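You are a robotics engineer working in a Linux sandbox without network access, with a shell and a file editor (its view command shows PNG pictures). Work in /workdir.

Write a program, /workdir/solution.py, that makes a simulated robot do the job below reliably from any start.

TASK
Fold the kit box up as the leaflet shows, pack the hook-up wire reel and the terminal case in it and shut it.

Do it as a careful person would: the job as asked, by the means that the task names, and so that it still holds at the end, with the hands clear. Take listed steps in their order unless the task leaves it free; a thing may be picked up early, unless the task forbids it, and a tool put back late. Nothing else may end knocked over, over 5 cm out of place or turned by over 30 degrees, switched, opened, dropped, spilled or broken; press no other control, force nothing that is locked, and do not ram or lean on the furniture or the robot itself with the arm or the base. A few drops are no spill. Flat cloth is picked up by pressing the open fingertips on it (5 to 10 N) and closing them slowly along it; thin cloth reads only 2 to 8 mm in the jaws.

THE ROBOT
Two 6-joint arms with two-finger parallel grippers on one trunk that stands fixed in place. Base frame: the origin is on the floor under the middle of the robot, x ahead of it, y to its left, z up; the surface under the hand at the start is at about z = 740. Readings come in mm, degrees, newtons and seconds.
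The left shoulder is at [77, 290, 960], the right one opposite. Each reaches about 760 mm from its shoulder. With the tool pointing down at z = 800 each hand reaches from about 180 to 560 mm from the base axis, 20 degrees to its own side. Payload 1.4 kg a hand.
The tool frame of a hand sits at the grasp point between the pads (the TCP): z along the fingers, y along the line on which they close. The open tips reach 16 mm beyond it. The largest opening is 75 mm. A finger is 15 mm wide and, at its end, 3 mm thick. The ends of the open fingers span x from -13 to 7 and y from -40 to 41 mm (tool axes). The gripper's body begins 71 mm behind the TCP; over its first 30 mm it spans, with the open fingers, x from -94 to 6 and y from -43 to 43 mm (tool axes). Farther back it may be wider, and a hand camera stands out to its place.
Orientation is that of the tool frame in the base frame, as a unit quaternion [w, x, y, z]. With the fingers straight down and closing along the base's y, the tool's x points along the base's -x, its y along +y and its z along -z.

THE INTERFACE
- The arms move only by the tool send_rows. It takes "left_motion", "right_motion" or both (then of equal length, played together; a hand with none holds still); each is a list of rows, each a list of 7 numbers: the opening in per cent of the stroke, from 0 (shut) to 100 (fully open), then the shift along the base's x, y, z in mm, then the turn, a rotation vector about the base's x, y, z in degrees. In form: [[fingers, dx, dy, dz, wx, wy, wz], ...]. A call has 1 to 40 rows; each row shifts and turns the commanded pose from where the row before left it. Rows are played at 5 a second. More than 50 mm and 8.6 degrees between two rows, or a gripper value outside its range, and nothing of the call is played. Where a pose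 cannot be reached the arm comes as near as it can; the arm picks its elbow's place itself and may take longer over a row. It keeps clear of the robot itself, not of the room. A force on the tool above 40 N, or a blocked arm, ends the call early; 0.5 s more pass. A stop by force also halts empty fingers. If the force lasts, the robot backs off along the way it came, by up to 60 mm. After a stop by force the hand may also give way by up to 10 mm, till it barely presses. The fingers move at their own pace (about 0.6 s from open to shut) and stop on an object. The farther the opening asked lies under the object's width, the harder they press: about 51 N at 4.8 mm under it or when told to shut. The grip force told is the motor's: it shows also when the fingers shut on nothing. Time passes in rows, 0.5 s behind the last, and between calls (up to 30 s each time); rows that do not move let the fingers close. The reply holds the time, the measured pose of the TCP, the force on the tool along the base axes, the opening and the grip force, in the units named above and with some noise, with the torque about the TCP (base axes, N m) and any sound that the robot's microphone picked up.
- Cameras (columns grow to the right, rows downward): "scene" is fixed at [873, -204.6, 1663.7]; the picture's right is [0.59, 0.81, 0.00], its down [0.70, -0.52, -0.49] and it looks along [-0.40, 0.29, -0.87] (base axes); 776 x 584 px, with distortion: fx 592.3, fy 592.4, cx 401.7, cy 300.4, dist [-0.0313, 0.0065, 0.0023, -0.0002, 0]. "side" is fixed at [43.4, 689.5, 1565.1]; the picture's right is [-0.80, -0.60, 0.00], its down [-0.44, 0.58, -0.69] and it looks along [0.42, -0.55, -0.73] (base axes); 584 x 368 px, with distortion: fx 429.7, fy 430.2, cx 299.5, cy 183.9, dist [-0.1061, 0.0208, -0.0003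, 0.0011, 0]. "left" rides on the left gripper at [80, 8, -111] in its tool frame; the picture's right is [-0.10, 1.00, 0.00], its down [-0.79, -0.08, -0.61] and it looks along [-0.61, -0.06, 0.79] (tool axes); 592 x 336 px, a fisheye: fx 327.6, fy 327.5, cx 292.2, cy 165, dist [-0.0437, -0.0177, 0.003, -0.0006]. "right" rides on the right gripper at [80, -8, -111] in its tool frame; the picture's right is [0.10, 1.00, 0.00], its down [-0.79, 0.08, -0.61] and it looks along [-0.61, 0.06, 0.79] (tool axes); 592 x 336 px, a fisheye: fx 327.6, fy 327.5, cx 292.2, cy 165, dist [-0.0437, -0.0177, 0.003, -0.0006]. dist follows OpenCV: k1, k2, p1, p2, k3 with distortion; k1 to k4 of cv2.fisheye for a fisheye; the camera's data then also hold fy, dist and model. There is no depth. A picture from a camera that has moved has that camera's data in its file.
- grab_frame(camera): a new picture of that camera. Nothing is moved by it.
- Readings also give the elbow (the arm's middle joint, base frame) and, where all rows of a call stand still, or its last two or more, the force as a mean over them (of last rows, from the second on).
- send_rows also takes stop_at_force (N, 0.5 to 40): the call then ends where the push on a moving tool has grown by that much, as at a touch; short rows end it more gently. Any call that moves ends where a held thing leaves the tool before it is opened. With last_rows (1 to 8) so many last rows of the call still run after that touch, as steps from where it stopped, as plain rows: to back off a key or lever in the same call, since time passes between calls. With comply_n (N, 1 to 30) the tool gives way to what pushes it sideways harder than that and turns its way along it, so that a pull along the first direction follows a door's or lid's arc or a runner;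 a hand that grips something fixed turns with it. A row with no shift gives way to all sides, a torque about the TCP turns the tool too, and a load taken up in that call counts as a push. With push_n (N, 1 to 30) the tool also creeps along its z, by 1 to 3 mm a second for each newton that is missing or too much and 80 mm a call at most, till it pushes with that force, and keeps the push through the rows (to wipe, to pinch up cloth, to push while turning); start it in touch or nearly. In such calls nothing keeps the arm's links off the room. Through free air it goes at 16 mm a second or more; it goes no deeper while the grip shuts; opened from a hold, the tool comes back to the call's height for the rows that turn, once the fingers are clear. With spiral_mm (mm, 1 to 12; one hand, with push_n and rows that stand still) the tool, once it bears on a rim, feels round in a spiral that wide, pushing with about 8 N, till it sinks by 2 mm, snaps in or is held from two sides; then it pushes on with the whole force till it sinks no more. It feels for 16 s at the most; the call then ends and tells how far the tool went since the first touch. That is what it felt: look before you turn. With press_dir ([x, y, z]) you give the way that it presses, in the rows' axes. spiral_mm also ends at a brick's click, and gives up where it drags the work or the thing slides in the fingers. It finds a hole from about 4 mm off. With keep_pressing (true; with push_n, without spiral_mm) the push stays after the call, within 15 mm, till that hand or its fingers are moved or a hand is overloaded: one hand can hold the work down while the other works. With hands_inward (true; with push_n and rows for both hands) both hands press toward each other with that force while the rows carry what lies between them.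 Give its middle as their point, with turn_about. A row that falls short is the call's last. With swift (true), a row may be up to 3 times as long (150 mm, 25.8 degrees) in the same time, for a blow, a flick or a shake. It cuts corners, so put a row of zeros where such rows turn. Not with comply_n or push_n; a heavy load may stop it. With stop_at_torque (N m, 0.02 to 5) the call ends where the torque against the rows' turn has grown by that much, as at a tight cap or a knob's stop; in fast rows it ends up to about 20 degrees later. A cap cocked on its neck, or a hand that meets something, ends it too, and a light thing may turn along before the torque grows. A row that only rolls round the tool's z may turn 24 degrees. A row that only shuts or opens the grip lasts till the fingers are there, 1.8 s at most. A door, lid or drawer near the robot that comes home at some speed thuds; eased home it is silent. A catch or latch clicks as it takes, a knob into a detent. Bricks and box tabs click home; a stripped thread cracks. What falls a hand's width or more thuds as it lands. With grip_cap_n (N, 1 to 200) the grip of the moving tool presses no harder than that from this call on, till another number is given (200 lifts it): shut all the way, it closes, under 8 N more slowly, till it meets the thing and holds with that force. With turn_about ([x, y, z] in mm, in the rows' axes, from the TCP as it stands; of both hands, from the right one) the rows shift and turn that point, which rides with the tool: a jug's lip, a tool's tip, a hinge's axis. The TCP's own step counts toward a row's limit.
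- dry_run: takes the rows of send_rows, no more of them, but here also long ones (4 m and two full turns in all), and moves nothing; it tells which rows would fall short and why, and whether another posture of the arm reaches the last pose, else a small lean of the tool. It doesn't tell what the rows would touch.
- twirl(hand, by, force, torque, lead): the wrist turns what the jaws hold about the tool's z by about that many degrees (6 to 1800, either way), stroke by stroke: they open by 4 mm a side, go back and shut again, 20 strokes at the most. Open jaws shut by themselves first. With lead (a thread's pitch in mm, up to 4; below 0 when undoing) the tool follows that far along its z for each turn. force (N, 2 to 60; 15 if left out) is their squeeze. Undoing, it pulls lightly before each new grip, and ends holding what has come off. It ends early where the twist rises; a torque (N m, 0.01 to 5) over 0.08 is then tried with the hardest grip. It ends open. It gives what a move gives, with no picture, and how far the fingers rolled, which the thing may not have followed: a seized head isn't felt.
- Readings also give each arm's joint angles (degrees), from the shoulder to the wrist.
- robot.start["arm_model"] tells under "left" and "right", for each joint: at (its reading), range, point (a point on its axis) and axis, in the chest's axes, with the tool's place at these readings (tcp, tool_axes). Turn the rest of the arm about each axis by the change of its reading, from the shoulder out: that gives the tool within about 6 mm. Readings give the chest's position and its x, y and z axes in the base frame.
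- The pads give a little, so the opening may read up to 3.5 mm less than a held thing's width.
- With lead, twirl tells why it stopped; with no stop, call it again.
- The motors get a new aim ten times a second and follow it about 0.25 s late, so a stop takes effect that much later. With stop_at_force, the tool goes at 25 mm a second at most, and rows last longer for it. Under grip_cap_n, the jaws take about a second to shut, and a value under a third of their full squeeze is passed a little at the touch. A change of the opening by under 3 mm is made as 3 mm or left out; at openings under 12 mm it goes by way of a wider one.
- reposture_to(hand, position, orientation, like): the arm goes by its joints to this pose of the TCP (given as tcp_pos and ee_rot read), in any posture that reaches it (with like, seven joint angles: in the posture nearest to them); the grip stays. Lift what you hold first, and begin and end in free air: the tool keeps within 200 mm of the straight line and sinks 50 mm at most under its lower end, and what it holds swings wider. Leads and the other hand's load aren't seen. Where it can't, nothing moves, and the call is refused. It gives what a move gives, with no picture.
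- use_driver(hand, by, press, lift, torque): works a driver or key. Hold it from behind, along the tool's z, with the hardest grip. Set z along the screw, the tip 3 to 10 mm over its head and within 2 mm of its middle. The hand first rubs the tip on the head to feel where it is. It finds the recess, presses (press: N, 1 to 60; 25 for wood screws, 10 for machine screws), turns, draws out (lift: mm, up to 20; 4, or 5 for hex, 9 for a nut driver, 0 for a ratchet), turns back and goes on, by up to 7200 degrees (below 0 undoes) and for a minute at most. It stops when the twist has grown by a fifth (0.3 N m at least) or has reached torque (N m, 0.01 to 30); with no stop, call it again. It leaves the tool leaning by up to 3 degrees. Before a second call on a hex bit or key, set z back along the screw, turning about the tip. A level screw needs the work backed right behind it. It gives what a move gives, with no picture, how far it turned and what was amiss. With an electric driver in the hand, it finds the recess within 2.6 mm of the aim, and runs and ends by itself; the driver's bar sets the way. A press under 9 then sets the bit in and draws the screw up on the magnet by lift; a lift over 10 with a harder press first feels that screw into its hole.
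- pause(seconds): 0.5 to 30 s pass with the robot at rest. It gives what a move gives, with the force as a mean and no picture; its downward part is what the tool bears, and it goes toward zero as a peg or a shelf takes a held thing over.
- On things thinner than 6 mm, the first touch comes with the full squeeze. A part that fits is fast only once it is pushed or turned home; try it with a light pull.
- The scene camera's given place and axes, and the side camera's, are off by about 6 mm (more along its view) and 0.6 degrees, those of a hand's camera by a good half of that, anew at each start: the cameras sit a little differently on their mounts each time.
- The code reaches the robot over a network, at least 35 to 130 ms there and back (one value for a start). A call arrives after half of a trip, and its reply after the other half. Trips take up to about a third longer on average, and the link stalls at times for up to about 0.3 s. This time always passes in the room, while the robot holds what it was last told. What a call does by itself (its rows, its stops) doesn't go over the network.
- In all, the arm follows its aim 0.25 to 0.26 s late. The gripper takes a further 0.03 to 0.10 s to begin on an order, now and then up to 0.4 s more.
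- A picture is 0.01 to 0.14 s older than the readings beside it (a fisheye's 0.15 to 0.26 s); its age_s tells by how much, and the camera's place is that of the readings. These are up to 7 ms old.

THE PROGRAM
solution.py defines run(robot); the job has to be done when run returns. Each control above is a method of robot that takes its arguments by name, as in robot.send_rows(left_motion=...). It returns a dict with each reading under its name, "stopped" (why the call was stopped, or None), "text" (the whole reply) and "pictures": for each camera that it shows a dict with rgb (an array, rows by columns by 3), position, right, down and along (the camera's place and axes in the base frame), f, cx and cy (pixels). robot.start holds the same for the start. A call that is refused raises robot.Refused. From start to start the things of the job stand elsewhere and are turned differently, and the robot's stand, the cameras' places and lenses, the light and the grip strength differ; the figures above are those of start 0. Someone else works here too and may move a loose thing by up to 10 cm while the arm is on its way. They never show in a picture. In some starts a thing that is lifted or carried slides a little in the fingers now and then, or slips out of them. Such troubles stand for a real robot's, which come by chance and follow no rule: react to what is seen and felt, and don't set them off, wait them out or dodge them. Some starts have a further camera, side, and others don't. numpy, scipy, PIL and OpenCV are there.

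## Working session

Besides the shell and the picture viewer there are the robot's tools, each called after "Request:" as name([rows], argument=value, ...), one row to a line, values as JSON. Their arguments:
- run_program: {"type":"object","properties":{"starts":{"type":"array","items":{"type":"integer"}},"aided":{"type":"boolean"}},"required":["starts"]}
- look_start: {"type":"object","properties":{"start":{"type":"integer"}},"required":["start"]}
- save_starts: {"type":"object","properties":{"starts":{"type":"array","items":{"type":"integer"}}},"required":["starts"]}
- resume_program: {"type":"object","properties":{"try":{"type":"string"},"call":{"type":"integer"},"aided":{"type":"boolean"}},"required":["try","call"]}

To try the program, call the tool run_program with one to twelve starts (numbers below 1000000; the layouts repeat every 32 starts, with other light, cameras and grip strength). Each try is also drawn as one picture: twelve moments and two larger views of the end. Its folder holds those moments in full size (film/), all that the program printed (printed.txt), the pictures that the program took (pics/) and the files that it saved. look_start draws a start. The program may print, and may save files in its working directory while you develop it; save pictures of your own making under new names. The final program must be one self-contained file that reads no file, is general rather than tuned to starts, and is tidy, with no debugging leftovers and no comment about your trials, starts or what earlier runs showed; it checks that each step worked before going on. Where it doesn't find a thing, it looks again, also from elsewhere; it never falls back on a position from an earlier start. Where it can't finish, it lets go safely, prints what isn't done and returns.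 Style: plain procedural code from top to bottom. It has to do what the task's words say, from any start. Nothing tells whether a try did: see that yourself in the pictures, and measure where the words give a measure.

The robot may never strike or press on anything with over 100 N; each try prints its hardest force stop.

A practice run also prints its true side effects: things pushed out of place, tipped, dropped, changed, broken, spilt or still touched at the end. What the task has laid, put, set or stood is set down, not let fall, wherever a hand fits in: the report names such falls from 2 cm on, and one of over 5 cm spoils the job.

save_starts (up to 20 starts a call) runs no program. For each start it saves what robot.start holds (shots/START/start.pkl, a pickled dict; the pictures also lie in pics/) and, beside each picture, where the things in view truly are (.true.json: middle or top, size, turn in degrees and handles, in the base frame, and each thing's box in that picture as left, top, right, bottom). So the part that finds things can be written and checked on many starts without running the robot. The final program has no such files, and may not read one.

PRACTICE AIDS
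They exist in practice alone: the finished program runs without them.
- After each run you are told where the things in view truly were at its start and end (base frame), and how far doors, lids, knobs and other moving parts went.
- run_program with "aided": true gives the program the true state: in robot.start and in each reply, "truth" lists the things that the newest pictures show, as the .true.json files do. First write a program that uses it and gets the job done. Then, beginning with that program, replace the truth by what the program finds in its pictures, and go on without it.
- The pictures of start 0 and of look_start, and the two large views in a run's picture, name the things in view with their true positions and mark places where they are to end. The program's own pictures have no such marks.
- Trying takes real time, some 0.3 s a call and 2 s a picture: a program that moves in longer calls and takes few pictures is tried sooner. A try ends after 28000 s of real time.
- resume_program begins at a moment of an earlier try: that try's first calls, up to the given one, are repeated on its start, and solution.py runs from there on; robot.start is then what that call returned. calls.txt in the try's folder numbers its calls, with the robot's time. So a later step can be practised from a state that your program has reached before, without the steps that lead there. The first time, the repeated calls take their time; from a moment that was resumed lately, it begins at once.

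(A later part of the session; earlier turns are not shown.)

```bash
cd /workdir && cat core.py
```

```text
from types import SimpleNamespace

import cv2
import numpy as np
from scipy.spatial.transform import Rotation

S = SimpleNamespace()
LEFT, RIGHT = 1, -1
NAME = {LEFT: "left", RIGHT: "right"}
TABLE = 740.0
RAD = np.pi / 180


class GiveUp(Exception):
    pass


# ---------------------------------------------------------------- geometry

def vec(*a):
    return np.array(a, float)


def unit(a):
    return np.asarray(a, float) / np.linalg.norm(a)


def turn(degrees):
    return Rotation.from_rotvec(np.asarray(degrees, float) * RAD).as_matrix()


def turn_of(R):
    return Rotation.from_matrix(R).as_rotvec() / RAD


def rx(a):
    return turn([a, 0, 0])


def ry(a):
    return turn([0, a, 0])


def rz(a):
    return turn([0, 0, a])


def cos(a):
    return np.cos(a * RAD)


def sin(a):
    return np.sin(a * RAD)


DOWN = np.diag([-1.0, 1.0, -1.0])
TIP = vec(0, 0, 16)
APEX = vec(5.3, 39.4, 16)

# ---------------------------------------------------------------- the blank


def mirrored(outline):
    return [(u, -v) for u, v in outline[::-1]]


def whole(half):
    return half + mirrored(half)


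SIDE = [(63.3, 81.5), (63.3, 129.4), (-63.3, 129.4), (-63.3, 81.5)]
FRONT_EAR = [(-63.3, 127.4), (-103, 127.4), (-122.3, 117.4), (-122.3, 84.2), (-63.3, 84.2)]
BACK_EAR = [(63.3, 84.2), (118.8, 84.2), (118.8, 117), (99, 127.4), (63.3, 127.4)]
WING = [(231, 77), (216.3, 116.9), (166, 116.9), (143, 105.2), (127.6, 92.7), (120.2, 77)]
INNER = [(-121.5, 78), (-166, 75.4), (-166, 62), (-169, 61), (-169, 29), (-166, 28)]
SLOT = [(-62.2, 26.2), (-62.2, 62.8), (-57.6, 62.8), (-57.6, 26.2)]
# panel: parent, point on the crease, axis of the crease, outline, numbers of its cut edges
PANELS = {
    "base": (None, (0, 0), (1, 0), whole([(66.6, 81.5), (-66.6, 81.5)]), []),
    "left side": ("base", (0, 81.5), (1, 0), SIDE, [1]),
    "right side": ("base", (0, -81.5), (-1, 0), mirrored(SIDE), [1]),
    "left front ear": ("left side", (-63.3, 0), (0, 1), FRONT_EAR, [0, 1, 2, 3]),
    "right front ear": ("right side", (-63.3, 0), (0, 1), mirrored(FRONT_EAR), [0, 1, 2, 3]),
    "left back ear": ("left side", (63.3, 0), (0, -1), BACK_EAR, [0, 1, 2, 3]),
    "right back ear": ("right side", (63.3, 0), (0, -1), mirrored(BACK_EAR), [0, 1, 2, 3]),
    "front wall": ("base", (-66.6, 0), (0, 1), whole([(-66.6, 82), (-114.6, 82)]), [0, 2]),
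    "wall top": ("front wall", (-114.6, 0), (0, 1), whole([(-114.6, 78), (-121.5, 78)]), [0, 2]),
    "inner wall": ("wall top", (-121.5, 0), (0, 1), whole(INNER), [0, 1, 3, 5, 7, 9, 10]),
    "back wall": ("base", (66.6, 0), (0, -1), whole([(114.5, 81), (66.6, 81)]), [0, 2]),
    "lid": ("back wall", (114.5, 0), (0, -1), whole([(237.6, 77), (114.5, 77)]), []),
    "left lid wing": ("lid", (0, 77), (1, 0), WING, [0, 1, 2, 3, 4]),
    "right lid wing": ("lid", (0, -77), (-1, 0), mirrored(WING), [0, 1, 2, 3, 4]),
    "lid flap": ("lid", (237.6, 0), (0, -1), whole([(277.5, 61), (237.6, 72)]), [0, 2, 3]),
}
PARTS = list(PANELS)


def edge_samples():
    """Points along the cut edges: panel, u, v and the edge's direction."""
    rows = []
    for k, (_, _, _, outline, cut) in enumerate(PANELS.values()):
        edges = [(outline[i], outline[(i + 1) % len(outline)]) for i in cut]
        if k == 0:
            edges = [(s[i], s[(i + 1) % 4]) for s in (SLOT, mirrored(SLOT)) for i in range(4)]
        for a, b in edges:
            a, d = vec(*a), vec(*b) - a
            length = np.linalg.norm(d)
            n = max(1, int((length - 2) / 4))
            rows += [[k, *(a + unit(d) * (1 + (length - 2) * (i + 0.5) / n)), *unit(d)] for i in range(n)]
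    return np.array(rows)


def half_planes(outline):
    p = cv2.convexHull(np.float32(outline))[:, 0]
    d = np.roll(p, -1, 0) - p
    n = np.c_[d[:, 1], -d[:, 0]] / np.linalg.norm(d, axis=1)[:, None]
    return np.c_[n, (n * p).sum(1)]


def creases_above(part):
    return [] if part == "base" else [part] + creases_above(PANELS[part][0])


SAMPLES = edge_samples()
OWNER = SAMPLES[:, 0].astype(int)
HULLS = [half_planes(p[3]) for p in PANELS.values()]
CARRIES = np.array([[a in creases_above(b) for a in PARTS] for b in PARTS])
CREASE_AT = np.array([[*p[1], 0.0] for p in PANELS.values()])
CREASE_AXIS = np.array([[*p[2], 0.0] for p in PANELS.values()])


def panel_frames(angles):
    """Rotation and origin of every panel in the box's frame."""
    folds = turn(CREASE_AXIS * angles[:, None])
    Rs, ts = [np.eye(3)], [vec(0, 0, 1.5)]
    for k in range(1, len(PARTS)):
        up = PARTS.index(PANELS[PARTS[k]][0])
        ts.append(ts[up] + Rs[up] @ (CREASE_AT[k] - folds[k] @ CREASE_AT[k]))
        Rs.append(Rs[up] @ folds[k])
    return np.array(Rs), np.array(ts)


# ---------------------------------------------------------------- what is believed
# One Kalman state: for each arm its joint offsets, its stand's shift and its camera's
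# mount; then the box's place and turn; then the angle of every crease.

ARM = {LEFT: 0, RIGHT: 15}
BOX = slice(30, 33)
FOLD = slice(33, 33 + len(PARTS))
ARM_SPREAD = [0.7, 0.7, 0.7, 3, 3, 3, 8, 8, 8, 2.5, 2.5, 2.5, 0.35, 0.35, 0.35]


def fold(part):
    return S.x[FOLD][PARTS.index(part)]


def believe(index, value, spread):
    S.x[index] = value
    S.P[index, :] = S.P[:, index] = 0
    S.P[index, index] = spread ** 2


def expect(part, angle, spread):
    believe(FOLD.start + PARTS.index(part), angle, spread)


def doubt_box(mm, degrees):
    S.P[BOX, BOX] += np.diag([mm, mm, degrees]) ** 2


def box_frame(x=None):
    cx, cy, yaw = (S.x if x is None else x)[BOX]
    return vec(cx, cy, TABLE), rz(yaw)


# ---------------------------------------------------------------- the arms

JOINTS = [0, 1, 3, 4, 5, 6]
STIFFNESS = vec(70, 70, 70, 10, 11, 10) * RAD
FLEX = vec(0.15, 0.05, 0.02, 0.75, 0, 0)
FRICTION = vec(0.25, 0.85, 0.5, 0.42, 0.41, 0.45)
BACKLASH = vec(0.17, 0, 0, 0, 0, 0)


def joint_frames(h, q):
    """TCP, tool axes, and each joint's point and axis, for joint angles in degrees."""
    arm = S.arm[h]
    R, t, points, axes = np.eye(3), np.zeros(3), [], []
    for point, axis, Q in zip(arm.points, arm.axes, turn(arm.axes * (q - arm.at)[:, None])):
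        points.append(R @ point + t)
        axes.append(R @ axis)
        t, R = t + R @ (point - Q @ point), R @ Q
    return R @ arm.tcp + t, R @ arm.tool, np.array(points), np.array(axes)


def forward(h, q):
    """Pose of the point between the fingertips, and its Jacobian (mm and degrees by degrees)."""
    p, R, points, axes = joint_frames(h, q)
    p = p + R @ TIP
    return p, R, np.vstack([np.cross(axes, p - points).T * RAD, axes.T])


def inverse(h, p, R, q):
    """Joint angles near q for a pose of the fingertips, and how far they miss it."""
    scale = vec(1, 1, 1, 5, 5, 5)
    for _ in range(30):
        p0, R0, J = forward(h, q)
        miss = np.r_[p - p0, turn_of(R @ R0.T)] * scale
        if np.abs(miss).max() < 0.005:
            break
        J = J * scale[:, None]
        step = np.linalg.solve(J.T @ J + 0.002 * np.eye(6), J.T @ miss)
        q = q + step * min(1, 20 / np.abs(step).max())
    return q, np.linalg.norm(miss)


def read_pose(h):
    w, x, y, z = S.reply[NAME[h] + "_ee_rot"]
    R = Rotation.from_quat([x, y, z, w]).as_matrix()
    return vec(*S.reply[NAME[h] + "_tcp_pos"]) + R @ TIP, R


def read_joints(h):
    return inverse(h, *read_pose(h), vec(*S.reply[NAME[h] + "_joint angles"])[JOINTS])[0]


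def true_pose(h, q, x=None):
    """Where the fingertips really are when the motors read q."""
    x = (S.x if x is None else x)[ARM[h]:]
    p, R, _ = forward(h, q + x[:6] - S.arm[h].slack)
    return p + x[6:9], R


def width_of(h):
    return S.reply[NAME[h] + "_gripper_width"]


def take_readings(h):
    """Makes the measured pose the wanted one, as the robot does after a stop."""
    arm = S.arm[h]
    arm.q, arm.sent = read_joints(h), read_pose(h)
    arm.wrench, arm.slack = np.zeros(6), np.zeros(6)


def set_up(robot):
    S.robot, S.reply, S.arm = robot, robot.start, {}
    S.x = np.zeros(FOLD.stop)
    S.P = np.diag(np.r_[ARM_SPREAD, ARM_SPREAD, 10, 10, 3, np.full(len(PARTS), 0.01)] ** 2)
    chest = vec(*robot.start["chest position"])
    for h, name in NAME.items():
        model = robot.start["arm_model"][name]
        axes = np.array(model["axis"])[JOINTS]
        S.arm[h] = SimpleNamespace(
            at=vec(*model["at"])[JOINTS], range=np.array(model["range"])[JOINTS],
            points=np.array(model["point"])[JOINTS] + chest, axes=axes / np.linalg.norm(axes, axis=1)[:, None],
            tcp=vec(*model["tcp"]) + chest, tool=Rotation.from_matrix(np.array(model["tool_axes"]).T).as_matrix(),
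            width=min(75.0, width_of(h)), heading=np.zeros(6), seen_at=np.zeros(6))
        take_readings(h)


def way(point, R, width, force=(0, 0, 0), finger=0, torque=(0, 0, 0), side=LEFT, frame=None):
    """A waypoint, given in the box's frame and mirrored for side=RIGHT.

    point is the middle between the fingertips, or the tip of finger +1 or -1; force acts there."""
    origin, B = frame or box_frame()
    M = np.diag([1.0, side, 1.0])
    lever = R @ vec(0, finger * width / 2, 0)
    torque = np.cross(lever / 1000, force) + torque
    return (origin + B @ M @ (point - lever), B @ M @ R @ M, width,
            np.r_[B @ M @ force, side * B @ M @ torque])


ROOM = (np.zeros(3), np.eye(3))


def here(h):
    arm = S.arm[h]
    return (*true_pose(h, arm.q), arm.width, arm.wrench)


def rows_to(h, p, R, width, wrench):
    """Rows that aim the soft joints past a pose by their friction and by the load they are to bear."""
    arm, x = S.arm[h], S.x[ARM[h]:]
    before = arm.q + x[:6] - arm.slack
    q, miss = inverse(h, p - x[6:9], R, before)
    if miss > 2 or np.any(q - x[:6] < arm.range[:, 0] - 3) or np.any(q - x[:6] > arm.range[:, 1] + 3):
        raise GiveUp(f"the {NAME[h]} hand can't reach {p.round()}")
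    J = forward(h, q)[2]
    torque = J[:3].T @ wrench[:3] / RAD / 1000 + J[3:].T @ wrench[3:]
    arm.heading = np.clip(arm.heading + (q - before) / 0.1, -1, 1)
    arm.slack = FLEX * torque + BACKLASH * np.tanh((torque + 0.3 * arm.heading) / 0.1)
    arm.q, arm.width, arm.wrench = q - x[:6] + arm.slack, width, wrench
    p, R, _ = forward(h, arm.q + FRICTION * arm.heading + torque / STIFFNESS)
    shift = p - R @ TIP - (arm.sent[0] - arm.sent[1] @ TIP)
    row = np.r_[width / 0.75, shift, turn_of(R @ arm.sent[1].T)]
    arm.sent = p, R
    return row


def move(paths, speed=25, spin=6, ramp=4, rest=0, **options):
    """Moves one hand or both along waypoints; speed, spin and ramp are mm, degrees and N a row."""
    rows = {h: [] for h in paths}
    for goals in zip(*paths.values()):
        legs = {h: (here(h), goal) for h, goal in zip(paths, goals)}
        n = max(int(np.ceil(max(np.linalg.norm(b[0] - a[0]) / speed, np.linalg.norm(turn_of(b[1] @ a[1].T)) / spin,
                                np.linalg.norm(b[3][:3] - a[3][:3]) / ramp, 1e-3))) for a, b in legs.values())
        for t in np.arange(1, n + 1) / n:
            step = {h: rows_to(h, a[0] + (b[0] - a[0]) * t, turn(turn_of(b[1] @ a[1].T) * t) @ a[1],
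                               a[2] + (b[2] - a[2]) * t, a[3] + (b[3] - a[3]) * t) for h, (a, b) in legs.items()}
            parts = 1 + int(max(max(np.linalg.norm(r[1:4]) / 48, np.linalg.norm(r[4:]) / 8.3) for r in step.values()))
            for h, r in step.items():
                rows[h] += [[float(np.clip(r[0], 0, 100)), *(r[1:] / parts).tolist()]] * parts
    for h in paths:
        rows[h] += [rows[h][-1][:1] + [0.0] * 6] * rest
    for first in range(0, len(next(iter(rows.values()))), 40):
        S.reply = S.robot.send_rows(**{NAME[h] + "_motion": r[first:first + 40] for h, r in rows.items()}, **options)
        if S.reply["stopped"]:
            for h in paths:
                take_readings(h)
            return False
    return True


def lag(h):
    """How far the fingertips are from where they are wanted, in the box's frame."""
    return box_frame()[1].T @ (true_pose(h, read_joints(h))[0] - here(h)[0])


# ---------------------------------------------------------------- seeing

def lens(cam, X):
    x, y, z = X[..., 0], X[..., 1], X[..., 2]
    k = cam["dist"]
    if cam["model"] == "fisheye":
        r = np.hypot(x, y) + 1e-9
        th = np.minimum(np.arctan2(r, z), 1.4)
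        d = th * np.polyval([k[3], k[2], k[1], k[0], 1], th * th) / r
        a, b = x * d, y * d
    else:
        x, y = x / z, y / z
        r2 = x * x + y * y
        s = np.polyval([k[4], k[1], k[0], 1], r2)
        a = x * s + 2 * k[2] * x * y + k[3] * (r2 + 2 * x * x)
        b = y * s + k[2] * (r2 + 2 * y * y) + 2 * k[3] * x * y
    return np.stack([cam["f"] * a + cam["cx"], cam["fy"] * b + cam["cy"]], -1)


def picture(source):
    """A new picture of a hand's camera or of a fixed one."""
    name = NAME.get(source, source)
    cam = dict(S.robot.grab_frame(camera=name)["pictures"][name], hand=source if source in NAME else None)
    cam["eye"] = vec(*cam["position"])
    cam["axes"] = Rotation.from_matrix(np.array([cam["right"], cam["down"], cam["along"]]).T).as_matrix()
    cam["soft"] = cv2.GaussianBlur(cam["rgb"].astype(np.float32), (0, 0), 0.7)
    if cam["hand"]:
        p, R = read_pose(source)
        cam.update(q=read_joints(source), mount=(R.T @ (cam["eye"] - p), R.T @ cam["axes"]), width=width_of(source))
    return cam


def mount_of(cam, x):
    x = x[ARM[cam["hand"]]:]
    return cam["mount"][0] + x[9:12], turn(x[12:15]) @ cam["mount"][1]


def camera_in_room(cam, x):
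    if not cam["hand"]:
        return cam["eye"], cam["axes"]
    p, R = true_pose(cam["hand"], cam["q"], x)
    eye, axes = mount_of(cam, x)
    return p + R @ eye, R @ axes


def camera_in_box(cam, x):
    (origin, B), (eye, axes) = box_frame(x), camera_in_room(cam, x)
    return B.T @ (eye - origin), B.T @ axes


def find_fingertips(cam):
    """Fixes a hand camera's mount by the two open fingertips, seen against the card."""
    def predict(x):
        eye, axes = mount_of(cam, x)
        return lens(cam, (np.array([APEX * [1, -1, 1], APEX]) - TIP - eye) @ axes).ravel()

    seen = []
    for px in predict(S.x).reshape(2, 2):
        x0, y0 = np.int32(px) - [35, 28]
        light = cv2.resize(cam["soft"][y0:y0 + 70, x0:x0 + 70].max(2), None, fx=4, fy=4)
        dark, bright = np.percentile(light[180:], 8), np.median(light[:100])
        _, labels, stats, _ = cv2.connectedComponentsWithStats(np.uint8(light < (dark + bright) / 2))
        if bright < 1.7 * dark or len(stats) < 2:
            return False
        ys, xs = np.nonzero(labels == 1 + np.argmax(stats[1:, 4]))
        top = ys < ys.min() + 12
        seen += [x0 + xs[top].mean() / 4 - 0.375, y0 + ys[top].mean() / 4 - 0.375]
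    miss = seen - predict(S.x)
    H = np.array([predict(S.x + 0.1 * e) - predict(S.x) for e in np.eye(len(S.x))]).T / 0.1
    spread = H @ S.P @ H.T + 0.8 ** 2 * np.eye(4)
    if miss @ np.linalg.solve(spread, miss) > 25:
        return False
    gain = S.P @ H.T @ np.linalg.inv(spread)
    S.x, S.P = S.x + gain @ miss, S.P - gain @ H @ S.P
    return True


def covered(Rs, ts, eye, P, own):
    """Which points have another panel in front of them, and which have one behind them."""
    front, behind = np.zeros(len(P), bool), np.zeros(len(P), bool)
    for k, hull in enumerate(HULLS):
        e = Rs[k].T @ (eye - ts[k])
        D = (P - ts[k]) @ Rs[k] - e
        t = (np.sign(e[2]) * 1.5 - e[2]) / np.where(abs(D[:, 2]) < 1e-6, 1e-6, D[:, 2])
        hit = (((e[:2] + D[:, :2] * t[:, None]) @ hull[:, :2].T - hull[:, 2]).max(1) < 0.5) & (own != k) & (t > 0)
        front |= hit & (t < 0.99)
        behind |= hit & (t > 1.01)
    return front, behind


def edges_in_view(cam, eye, axes, angles):
    """The edge samples that a camera should show, with their pixels and outward normals."""
    Rs, ts = panel_frames(angles)
    R = Rs[OWNER]
    face = np.sign(((eye - ts[OWNER]) * R[:, :, 2]).sum(1))
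    local = np.c_[SAMPLES[:, 1:3], 1.5 * face]
    P = np.einsum("nij,nj->ni", R, local) + ts[OWNER]
    along = np.einsum("nij,nj->ni", R[:, :, :2], SAMPLES[:, 3:5])
    px = lens(cam, (P - eye) @ axes)
    d = lens(cam, (P + along - eye) @ axes) - px
    out = lens(cam, (P + np.cross(along, R[:, :, 2]) - eye) @ axes) - px
    normal = np.c_[d[:, 1], -d[:, 0]] / (np.linalg.norm(d, axis=1)[:, None] + 1e-9)
    normal *= np.sign((normal * out).sum(1))[:, None]
    sight = (eye - P) / np.linalg.norm(eye - P, axis=1)[:, None]
    front, behind = covered(Rs, ts, eye, P, OWNER)
    ok = ~front & np.all((px > 3) & (px < vec(*cam["rgb"].shape[1::-1]) - 4), axis=1)
    ok &= (abs((sight * R[:, :, 2]).sum(1)) > 0.15) & (((P - eye) @ axes)[:, 2] > 20)
    return SimpleNamespace(owner=OWNER[ok], local=local[ok], px=px[ok], normal=normal[ok], on_card=behind[ok])


def seek_edges(cam, view, reach):
    """Searches along each normal for the card's edge; gives where it is and whether it was found."""
    steps = np.arange(-reach - 5, reach + 6)
    X = np.float32(view.px[:, None] + view.normal[:, None] * steps[None, :, None])
    across = np.float32(view.normal[:, ::-1] * [1, -1])[:, None]
    red, green, blue = np.moveaxis(sum(
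        cv2.remap(cam["soft"], X + across * j, None, cv2.INTER_LINEAR, borderMode=cv2.BORDER_REPLICATE)
        for j in (-1, 0, 1)) / 3, 2, 0)
    warm = (red - blue) / (red + blue + 10)
    card = (warm > 0.11) & (warm < 0.5) & (green > blue) & (green > 0.66 * red) & (red > 45)
    finger = (warm < 0.11) & (warm > -0.07) & (red + green + blue < 200)
    tone = red - 0.4 * blue

    def at(A, j):
        return A[:, 5 + j:len(steps) - 5 + j]

    drop = (at(tone, -1) - at(tone, 1)) / (at(tone, -3) + 15)
    drop = np.where(view.on_card[:, None], np.maximum(drop, -0.7 * drop), drop)
    drop = drop * (at(card, -3) & ~(at(finger, 3) & at(finger, 5)))
    best = np.argmax(drop * np.exp(-0.5 * (steps[5:-5] / (0.9 * reach)) ** 2), 1)
    i, j = np.arange(len(best)), np.clip(best, 1, 2 * reach - 1)
    a, b, c = drop[i, j - 1], drop[i, j], drop[i, j + 1]
    offset = j - reach + np.clip(0.5 * (a - c) / np.minimum(a - 2 * b + c, -1e-6), -1, 1)
    return view.px + view.normal * offset[:, None], (b > 0.12) & (best == j)


def fit_box(cam, reaches=(12, 8, 5, 3, 3), wobble=1.0):
    """Fits the box's edges in a picture. Gives the new state, its covariance and the edges that match."""
    n = len(S.x)
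    prior = np.zeros((n + 6, n + 6))
    prior[:n, :n] = S.P
    prior[n:, n:] = np.diag(np.repeat([0.4, 0.08] if cam["hand"] else [6, 0.6], 3) * wobble) ** 2
    weight0, x0 = np.linalg.inv(prior), np.r_[S.x, np.zeros(6)]

    def camera(x):
        eye, axes = camera_in_box(cam, x)
        return eye + x[n:n + 3], turn(x[n + 3:]) @ axes

    x, moves = x0.copy(), np.zeros((6, n + 6))
    eye, axes = camera(x)
    for i in [*range(FOLD.start), *range(n, n + 6)]:
        e, a = camera(x + 0.01 * np.eye(n + 6)[i])
        moves[:, i] = np.r_[e - eye, turn_of(a @ axes.T)] / 0.01
    for reach in reaches:
        view = edges_in_view(cam, *camera(x), x[FOLD])
        if len(view.px) < 10:
            return S.x, S.P, view.owner[:0], view.owner
        seen, found = seek_edges(cam, view, reach)
        for _ in range(4):
            (eye, axes), (Rs, ts) = camera(x), panel_frames(x[FOLD])
            P = np.einsum("nij,nj->ni", Rs[view.owner], view.local) + ts[view.owner]
            px = lens(cam, (P - eye) @ axes)
            miss = ((seen - px) * view.normal).sum(1)
            G = np.stack([((lens(cam, (P + 0.1 * e - eye) @ axes) - px) * view.normal).sum(1) for e in np.eye(3)], 1) / 0.1
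            H = -np.c_[G, np.cross(P - eye, G) * RAD] @ moves
            pivots, hinges = np.einsum("kij,kj->ki", Rs, CREASE_AT) + ts, np.einsum("kij,kj->ki", Rs, CREASE_AXIS)
            H[:, FOLD] = (np.cross(P[:, None] - pivots, G[:, None]) * hinges).sum(2) * CARRIES[view.owner] * RAD
            w = found / (1 + (miss / (reach / 4)) ** 2) / (0.4 * reach) ** 2
            weight = weight0 + H.T @ (H * w[:, None])
            x = x + np.linalg.solve(weight, H.T @ (w * miss) + weight0 @ (x0 - x))
    cam["fitted"] = camera(x)
    return x[:n], np.linalg.inv(weight)[:n, :n], view.owner[found & (abs(miss) < 1.5)], view.owner


def look(h, reaches=(12, 8, 5, 3, 3)):
    """Takes a picture with a hand's camera and corrects the state by it."""
    cam, arm, first = picture(h), S.arm[h], ARM[h]
    drift = np.minimum(abs(cam["q"] - arm.seen_at), 40) * vec(0.001, 0.001, 0.001, 0.004, 0.004, 0.004)
    S.P[first:first + 6, first:first + 6] += np.diag(drift ** 2)
    arm.seen_at = cam["q"]
    S.x, S.P, cam["matched"], cam["expected"] = fit_box(cam, reaches, 1 + np.linalg.norm(arm.wrench[:3]) / 4)
    return cam
```

```bash
cd /workdir && cat task.py
```

```text
from core import *

BENCH = vec(428, 0, 0)
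WIDE = (30, 20, 12, 8, 5, 3, 3)
SPRING = 20


def part(side, name):
    return f"{NAME[side]} {name}"


def lean(out=0, back=0, roll=0):
    """Tool axes for the left hand: its top leans out to its own side and back toward the robot,
    and its body is rolled toward the other hand."""
    return rx(-out) @ ry(-back) @ rz(-roll) @ DOWN


def corner_drop(R, width=0):
    """How far the lowest corner of the fingertips lies under their middle."""
    return 5.5 * abs(R[2, 0]) + (width / 2 + 3) * abs(R[2, 1])


def park(h):
    return way(vec(280, 300, 930), DOWN, 75, side=h, frame=ROOM)


def raised(h, mm):
    p, R, width, _ = here(h)
    return p + [0, 0, mm], R, width, np.zeros(6)


def relax(h):
    """A waypoint where the hand really is, without any push."""
    return (*true_pose(h, read_joints(h)), S.arm[h].width, np.zeros(6))


def survey():
    for h in (LEFT, RIGHT):
        move({-h: [park(-h)], h: [way(vec(0, 0, 150), lean(back=10), 75, side=h)]}, speed=35, rest=1)
        find_fingertips(look(h, WIDE))
        for p, R in (((-30, 40, 90), lean(20, 0, 80)), ((20, -10, 70), lean(0, 25, -20)), ((-40, 0, 70), lean(25, 10, 30))):
            move({h: [way(vec(*p), R, 75, side=h)]}, speed=35, spin=8, rest=1)
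            find_fingertips(look(h))


def centre_blank():
    """Slides the blank under two fingertips to where both hands reach all of it."""
    def finger(h, spot, height, force=(0, 0, 0)):
        away = spot - S.arm[h].points[0]
        R = rz(np.arctan2(away[1], away[0]) / RAD) @ lean(back=22)
        return way(spot + [0, 0, height + corner_drop(R)], R, 0, force, frame=ROOM)

    for _ in range(14):
        (origin, B), off = box_frame(), BENCH - S.x[BOX]
        if np.linalg.norm(off[:2]) < 7 and abs(off[2]) < 4:
            return
        grips = {h: vec(-35, 85 * h, 3) for h in NAME}
        spots = {h: origin + B @ g for h, g in grips.items()}
        needs = {h: vec(*BENCH[:2], TABLE) + rz(BENCH[2]) @ g - spots[h] for h, g in grips.items()}
        share = min(1, 35 / max(np.linalg.norm(d) for d in needs.values()))
        off = off * share
        shifts = {h: origin + [*off[:2], 0] + rz(off[2]) @ B @ g - spots[h] for h, g in grips.items()}
        ends = {h: spots[h] + shifts[h] * (1.25 + 8 / (np.linalg.norm(shifts[h]) + 2)) for h in NAME}
        pull = {h: 3.5 * shifts[h] / (np.linalg.norm(shifts[h]) + 2) - [0, 0, 6] for h in NAME}
        move({h: [finger(h, spots[h], 60), finger(h, spots[h], 10)] for h in NAME})
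        move({h: [finger(h, spots[h], 0), finger(h, spots[h], 0, pull[h]), finger(h, ends[h], 0, pull[h]),
                  finger(h, ends[h], 0)] for h in NAME}, speed=6)
        move({h: [finger(h, ends[h], 90)] for h in NAME}, rest=1)
        S.x[BOX] += off
        doubt_box(8, 3)
        look(LEFT, WIDE)
        look(RIGHT)
    raise GiveUp("the blank doesn't slide into reach")


def press_base(h, force=18):
    """Holds the base down with the shut fingertips."""
    R = lean(out=28, back=10)
    spot = vec(3, 16, 3 + corner_drop(R))
    move({h: [way(spot + [0, 0, 80], R, 0, side=h), way(spot + [0, 0, 10], R, 0, side=h)]})
    move({h: [way(spot, R, 0, side=h), way(spot, R, 0, (0, 0, -force), side=h)]}, speed=5)


def lift_off(h):
    p, R, width, _ = here(h)
    move({h: [(p, R, width, np.zeros(6)), raised(h, 90)]})


def set_after(angle):
    """The angle that a crease springs back to from a fold this far."""
    return 0.55 * (angle - 10)


def fold_for(angle):
    return angle / 0.55 + 10


def flap_of(h, name):
    """A flap that is creased to the base. In its own frame it lies along y, seen as by the left hand."""
    origin, B = box_frame()
    if name == "front wall":
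        return SimpleNamespace(name=name, length=99.4, torque=0.23, tilt=15, stance=rz(-90) @ ACROSS, finger=-1,
                               frame=(origin + B @ vec(-66.6, 20 * h, 1.5), B @ rz(90 * h)))
    return SimpleNamespace(name=name, length=48, torque=0.18, tilt=25, stance=DOWN, finger=1, frame=(origin + B @ vec(0, 81.5 * h, 1.5), B))


ACROSS = lean(out=27, roll=90)


def on_flap(angle, r):
    """A point on a flap's outer face, and the directions along it and across it."""
    radial, normal = vec(0, cos(angle), sin(angle)), vec(0, -sin(angle), cos(angle))
    return r * radial - 1.5 * normal, radial, normal


def prise(h, flap):
    """Lifts a flat flap by the friction of one pad on its edge, till its crease takes a set."""
    R, need = rx(-8) @ flap.stance, 1600 * flap.torque / flap.length

    def pad(angle, push=0, lift=0, gap=0, height=0):
        point, radial, normal = on_flap(angle, flap.length + gap)
        return way(point + [0, 0, height + 5.5 * abs(R[2, 0])], R, 40, lift * normal - push * radial, flap.finger, side=h, frame=flap.frame)

    move({h: [pad(0, gap=8, height=70), pad(0, gap=8, height=14)]}, rest=1)
    look(h)
    push = 1.92 * need
    move({h: [pad(0, 0, -2.5, gap=8), pad(0, 1, -2.5), pad(0, push, -2), pad(7, push, need / 3), pad(14, push, need / 1.5), pad(21, push, need),
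              pad(27, push, need), pad(33, 0.9 * push, 0.8 * need)]}, speed=5)
    probe("prised")
    move({h: [pad(15, push / 3, 0), pad(12, gap=12)]}, speed=5)
    expect(flap.name, 12, 6)
    move({h: [pad(12, gap=12, height=30)]}, rest=1)
    look(h, WIDE)


def swing(h, at, start, ends, force):
    """Bends a crease along its arc, suiting the push to how far the finger trails.

    at(angle, force) is the pushing finger's waypoint. Tells whether the finger stayed on the card."""
    angle = start
    for end in ends:
        arc = np.linspace(angle, end, int((end - angle) / 10) + 2)[1:]
        if not move({h: [at(a, force * min(1, (a - start) / (fold_for(max(0, start)) - start))) for a in arc]}, speed=7, rest=1):
            return False
        trail = -lag(h) @ box_frame()[1].T @ unit(here(h)[3][:3])
        note(f"swing {end:.0f} force {force:.1f} trail {trail:.1f}", h)
        if abs(trail) > 15:
            return False
        angle, force = end, max(0.3, force + 0.1 * trail)
    return True


def bend(h, flap, goal, hold=0):
    """Bends a flap that stands clear of the table over to an angle, with one pad behind it."""
    R, start = rx(-flap.tilt) @ flap.stance, fold(flap.name)
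    depth = min(16, (on_flap(start, flap.length)[0][2] - 5.5 * abs(R[2, 0])) / cos(flap.tilt))

    def pad(angle, force, gap=0):
        point, radial, normal = on_flap(angle, flap.length)
        point = point - vec(0, sin(flap.tilt), cos(flap.tilt)) * depth if angle < 90 - flap.tilt else point - radial * depth
        force *= np.interp(angle, [55, 70], [1 - depth / flap.length, 1])
        push = force * (normal - radial * np.interp(angle, [10, 30, 60], [1.2, 0.6, 0]))
        return way(point + [0, gap, 0], R, 35, push, flap.finger, side=h, frame=flap.frame)

    move({h: [pad(start, 0, gap=12)]}, speed=10)
    force = 1000 * flap.torque / (flap.length - depth)
    swing(h, pad, start, [a for a in (100, 125) if a < goal] + [goal], 0.9 * force)
    if hold:
        move({h: [pad(goal, hold)]}, ramp=2)
        S.robot.pause(seconds=7)
    probe("over")
    back = set_after(goal) * (1.16 if hold else 1)
    move({h: [pad(a, force * (a - back) / (goal - back)) for a in np.linspace(goal, back, 5)[1:]] + [pad(back - 8, 0, gap=12)]}, speed=12)
    expect(flap.name, back, 5)


def view_side(h):
    move({h: [raised(h, 30), way(vec(0, 110, 90), lean(out=35, roll=80), 75, side=h)]}, spin=8, rest=1)
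    doubt_box(2, 1)
    look(h, WIDE)


def fold_sides():
    for h in (LEFT, RIGHT):
        move({h: [way(vec(0, 130, 110), lean(out=8), 40, side=h)]})
        press_base(-h)
        side = flap_of(h, part(h, "side"))
        prise(h, side)
        bend(h, side, 70)
        look(h, WIDE)
        bend(h, side, 142, hold=11)
        view_side(h)
        lift_off(-h)


def bulge(R, normal, rise):
    """How far the shut fingers stand out from their tips' middle toward a wall that reaches up by rise."""
    corners = np.array([[x, y, 0] for x in (-5.5, 5.5) for y in (-3, 3)]) @ R.T
    edges = np.array([[-0.76, 0, -1], [-0.76, 0, -1], [0, -0.28, -1], [0, 0.28, -1]]) @ R.T
    return (np.r_[corners, corners + edges * (rise - corners[:, 2:]) / edges[:, 2:]] @ normal).max()


def push_ear(h, end, goal):
    """Swings the ear at the front (end=-1) or back (end=1) of a side inward.

    The finger begins low on the ear, where it doesn't tip the side over."""
    name = part(h, "front ear" if end < 0 else "back ear")
    start = fold(name)

    def tip(angle, force, gap=0, height=0):
        R = lean(out=np.interp(angle, [40, 130], [30, 10]), back=np.interp(angle, [20, 80], [12, 33] if end < 0 else [15, 0]))
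        radial, normal = vec(end * cos(angle), -sin(angle), 0), vec(-end * sin(angle), -cos(angle), 0)
        z = np.interp(angle, [0, 30, 70, 100], [9, 15, 26, 29] if end < 0 else [9, 13, 19, 22])
        point = vec(63.3 * end, 82, z + height) + 45 * radial - (1.5 + bulge(R, normal, 45 - z) + gap) * normal
        return way(point, R, 0, force * (normal + radial * np.interp(angle, [90, 120], [0, 0.6])), side=h)

    move({h: [tip(start, 0, 15, 60), tip(start, 0, 15, 10), tip(start, 0, 10)]}, speed=15, spin=8)
    move({h: [tip(10, 2), tip(25, 2)]}, speed=7)
    for a in (50, 75, 100, 120, goal):
        move({h: [tip(a - 10, 1.2), tip(a, 1.2)]}, speed=7, rest=1)
        probe(str(a))
    S.robot.pause(seconds=6)
    probe("held")
    back = set_after(goal) * 1.16
    move({h: [tip(a, 0) for a in (goal - 20, back + 15, back)] + [tip(back, 0, 6, 50)]}, speed=12, rest=1)
    probe("free")
    expect(name, back, 6)


def right_side(h):
    """Stands a side upright again that its ears have drawn outward."""
    R = lean(out=30)
    move({h: [way(vec(0, 115, 80), R, 0, side=h), way(vec(0, 115, 36), R, 0, side=h)]}, speed=15, spin=8)
    move({h: [way(vec(0, 85, 36), R, 0, (0, -2.5, 0), side=h)]}, speed=7, rest=1)
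    probe("pushed")
    move({h: [way(vec(0, 105, 40), R, 0, side=h)]}, speed=10, rest=1)
    probe("free")


def fold_ears():
    for h in (RIGHT, LEFT):
        move({h: [way(vec(0, 130, 110), lean(out=27), 0, side=h)]})
        press_base(-h, force=14)
        for end in (-1, 1):
            push_ear(h, end, 140)
        right_side(h)
        view_side(h)
        lift_off(-h)


def raise_front():
    h = LEFT
    flap = flap_of(h, "front wall")
    move({h: [way(vec(-120, 60, 110), ACROSS, 40, side=h)]}, spin=8)
    press_base(-h, force=20)
    prise(h, flap)
    bend(h, flap, 92)
    move({h: [raised(h, 40)]}, rest=1)
    look(h, WIDE)


def on_inner(wall, top, inner, r):
    """A point on the inner wall's outer face, and the direction into that face."""
    angles = np.cumsum([wall, top, inner])
    normal = vec(sin(angles[2]), 0, cos(angles[2]))
    return vec(-66.6 - cos(angles) @ [48, 6.9, r], 22, 1.5 + sin(angles) @ [48, 6.9, r]) - 1.5 * normal, normal


def roll_front():
    h = LEFT
    start = fold("front wall")

    def tip(wall, top, inner, force, width=52, gap=0):
        point, normal = on_inner(wall, top, inner, 31)
        slope = wall + top + inner
        R = ry(-np.interp(slope, [50, 90, 180], [17, 22, 3])) @ ACROSS
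        edge = np.interp(slope, [160, 200], [3, 0]) + np.interp(slope, [40, 85], [12, 0])
        return way(point - [edge + gap, 0, -2], R, width, force * normal, finger=1, side=h)

    p, *rest = tip(start, 0, 0, 0, 14, gap=8)
    move({h: [(p + [0, 0, 60], *rest), (p, *rest)]}, speed=15)
    for stage in ([(start, 0, 0, 0, 14), (70, 3, 3, 1.2, 14), (88, 5, 5, 3, 26)], [(90, 15, 8, 8, 38), (90, 30, 8, 6.5)], [(90, 50, 8, 5.5), (90, 70, 8, 5.5)],
                  [(90, 90, 8, 5.5)], [(90, 93, 20, 9)], [(90, 93, 35, 8, 47)], [(90, 93, 50, 7, 39)], [(90, 93, 65, 7, 30)], [(90, 93, 80, 7, 20)]):
        move({h: [tip(*a) for a in stage]}, speed=5, rest=1)
        probe(str(stage[-1]))
    p, R, *_ = tip(90, 90, 90, 0, 10)
    move({h: [(p, R, 0, np.zeros(6))]}, speed=3, rest=4)
    probe("squeezed")
    move({h: [(p, R, 40, np.zeros(6))]}, rest=2)
    move({h: [way(vec(-64, 45, 65), ACROSS, 40, side=h), way(vec(-70, 70, 110), ACROSS, 40, side=h)]}, rest=1)
    probe("free")
    look(h)
    lift_off(-h)


def probe(tag):
    pass


def note(*a):
    pass
```

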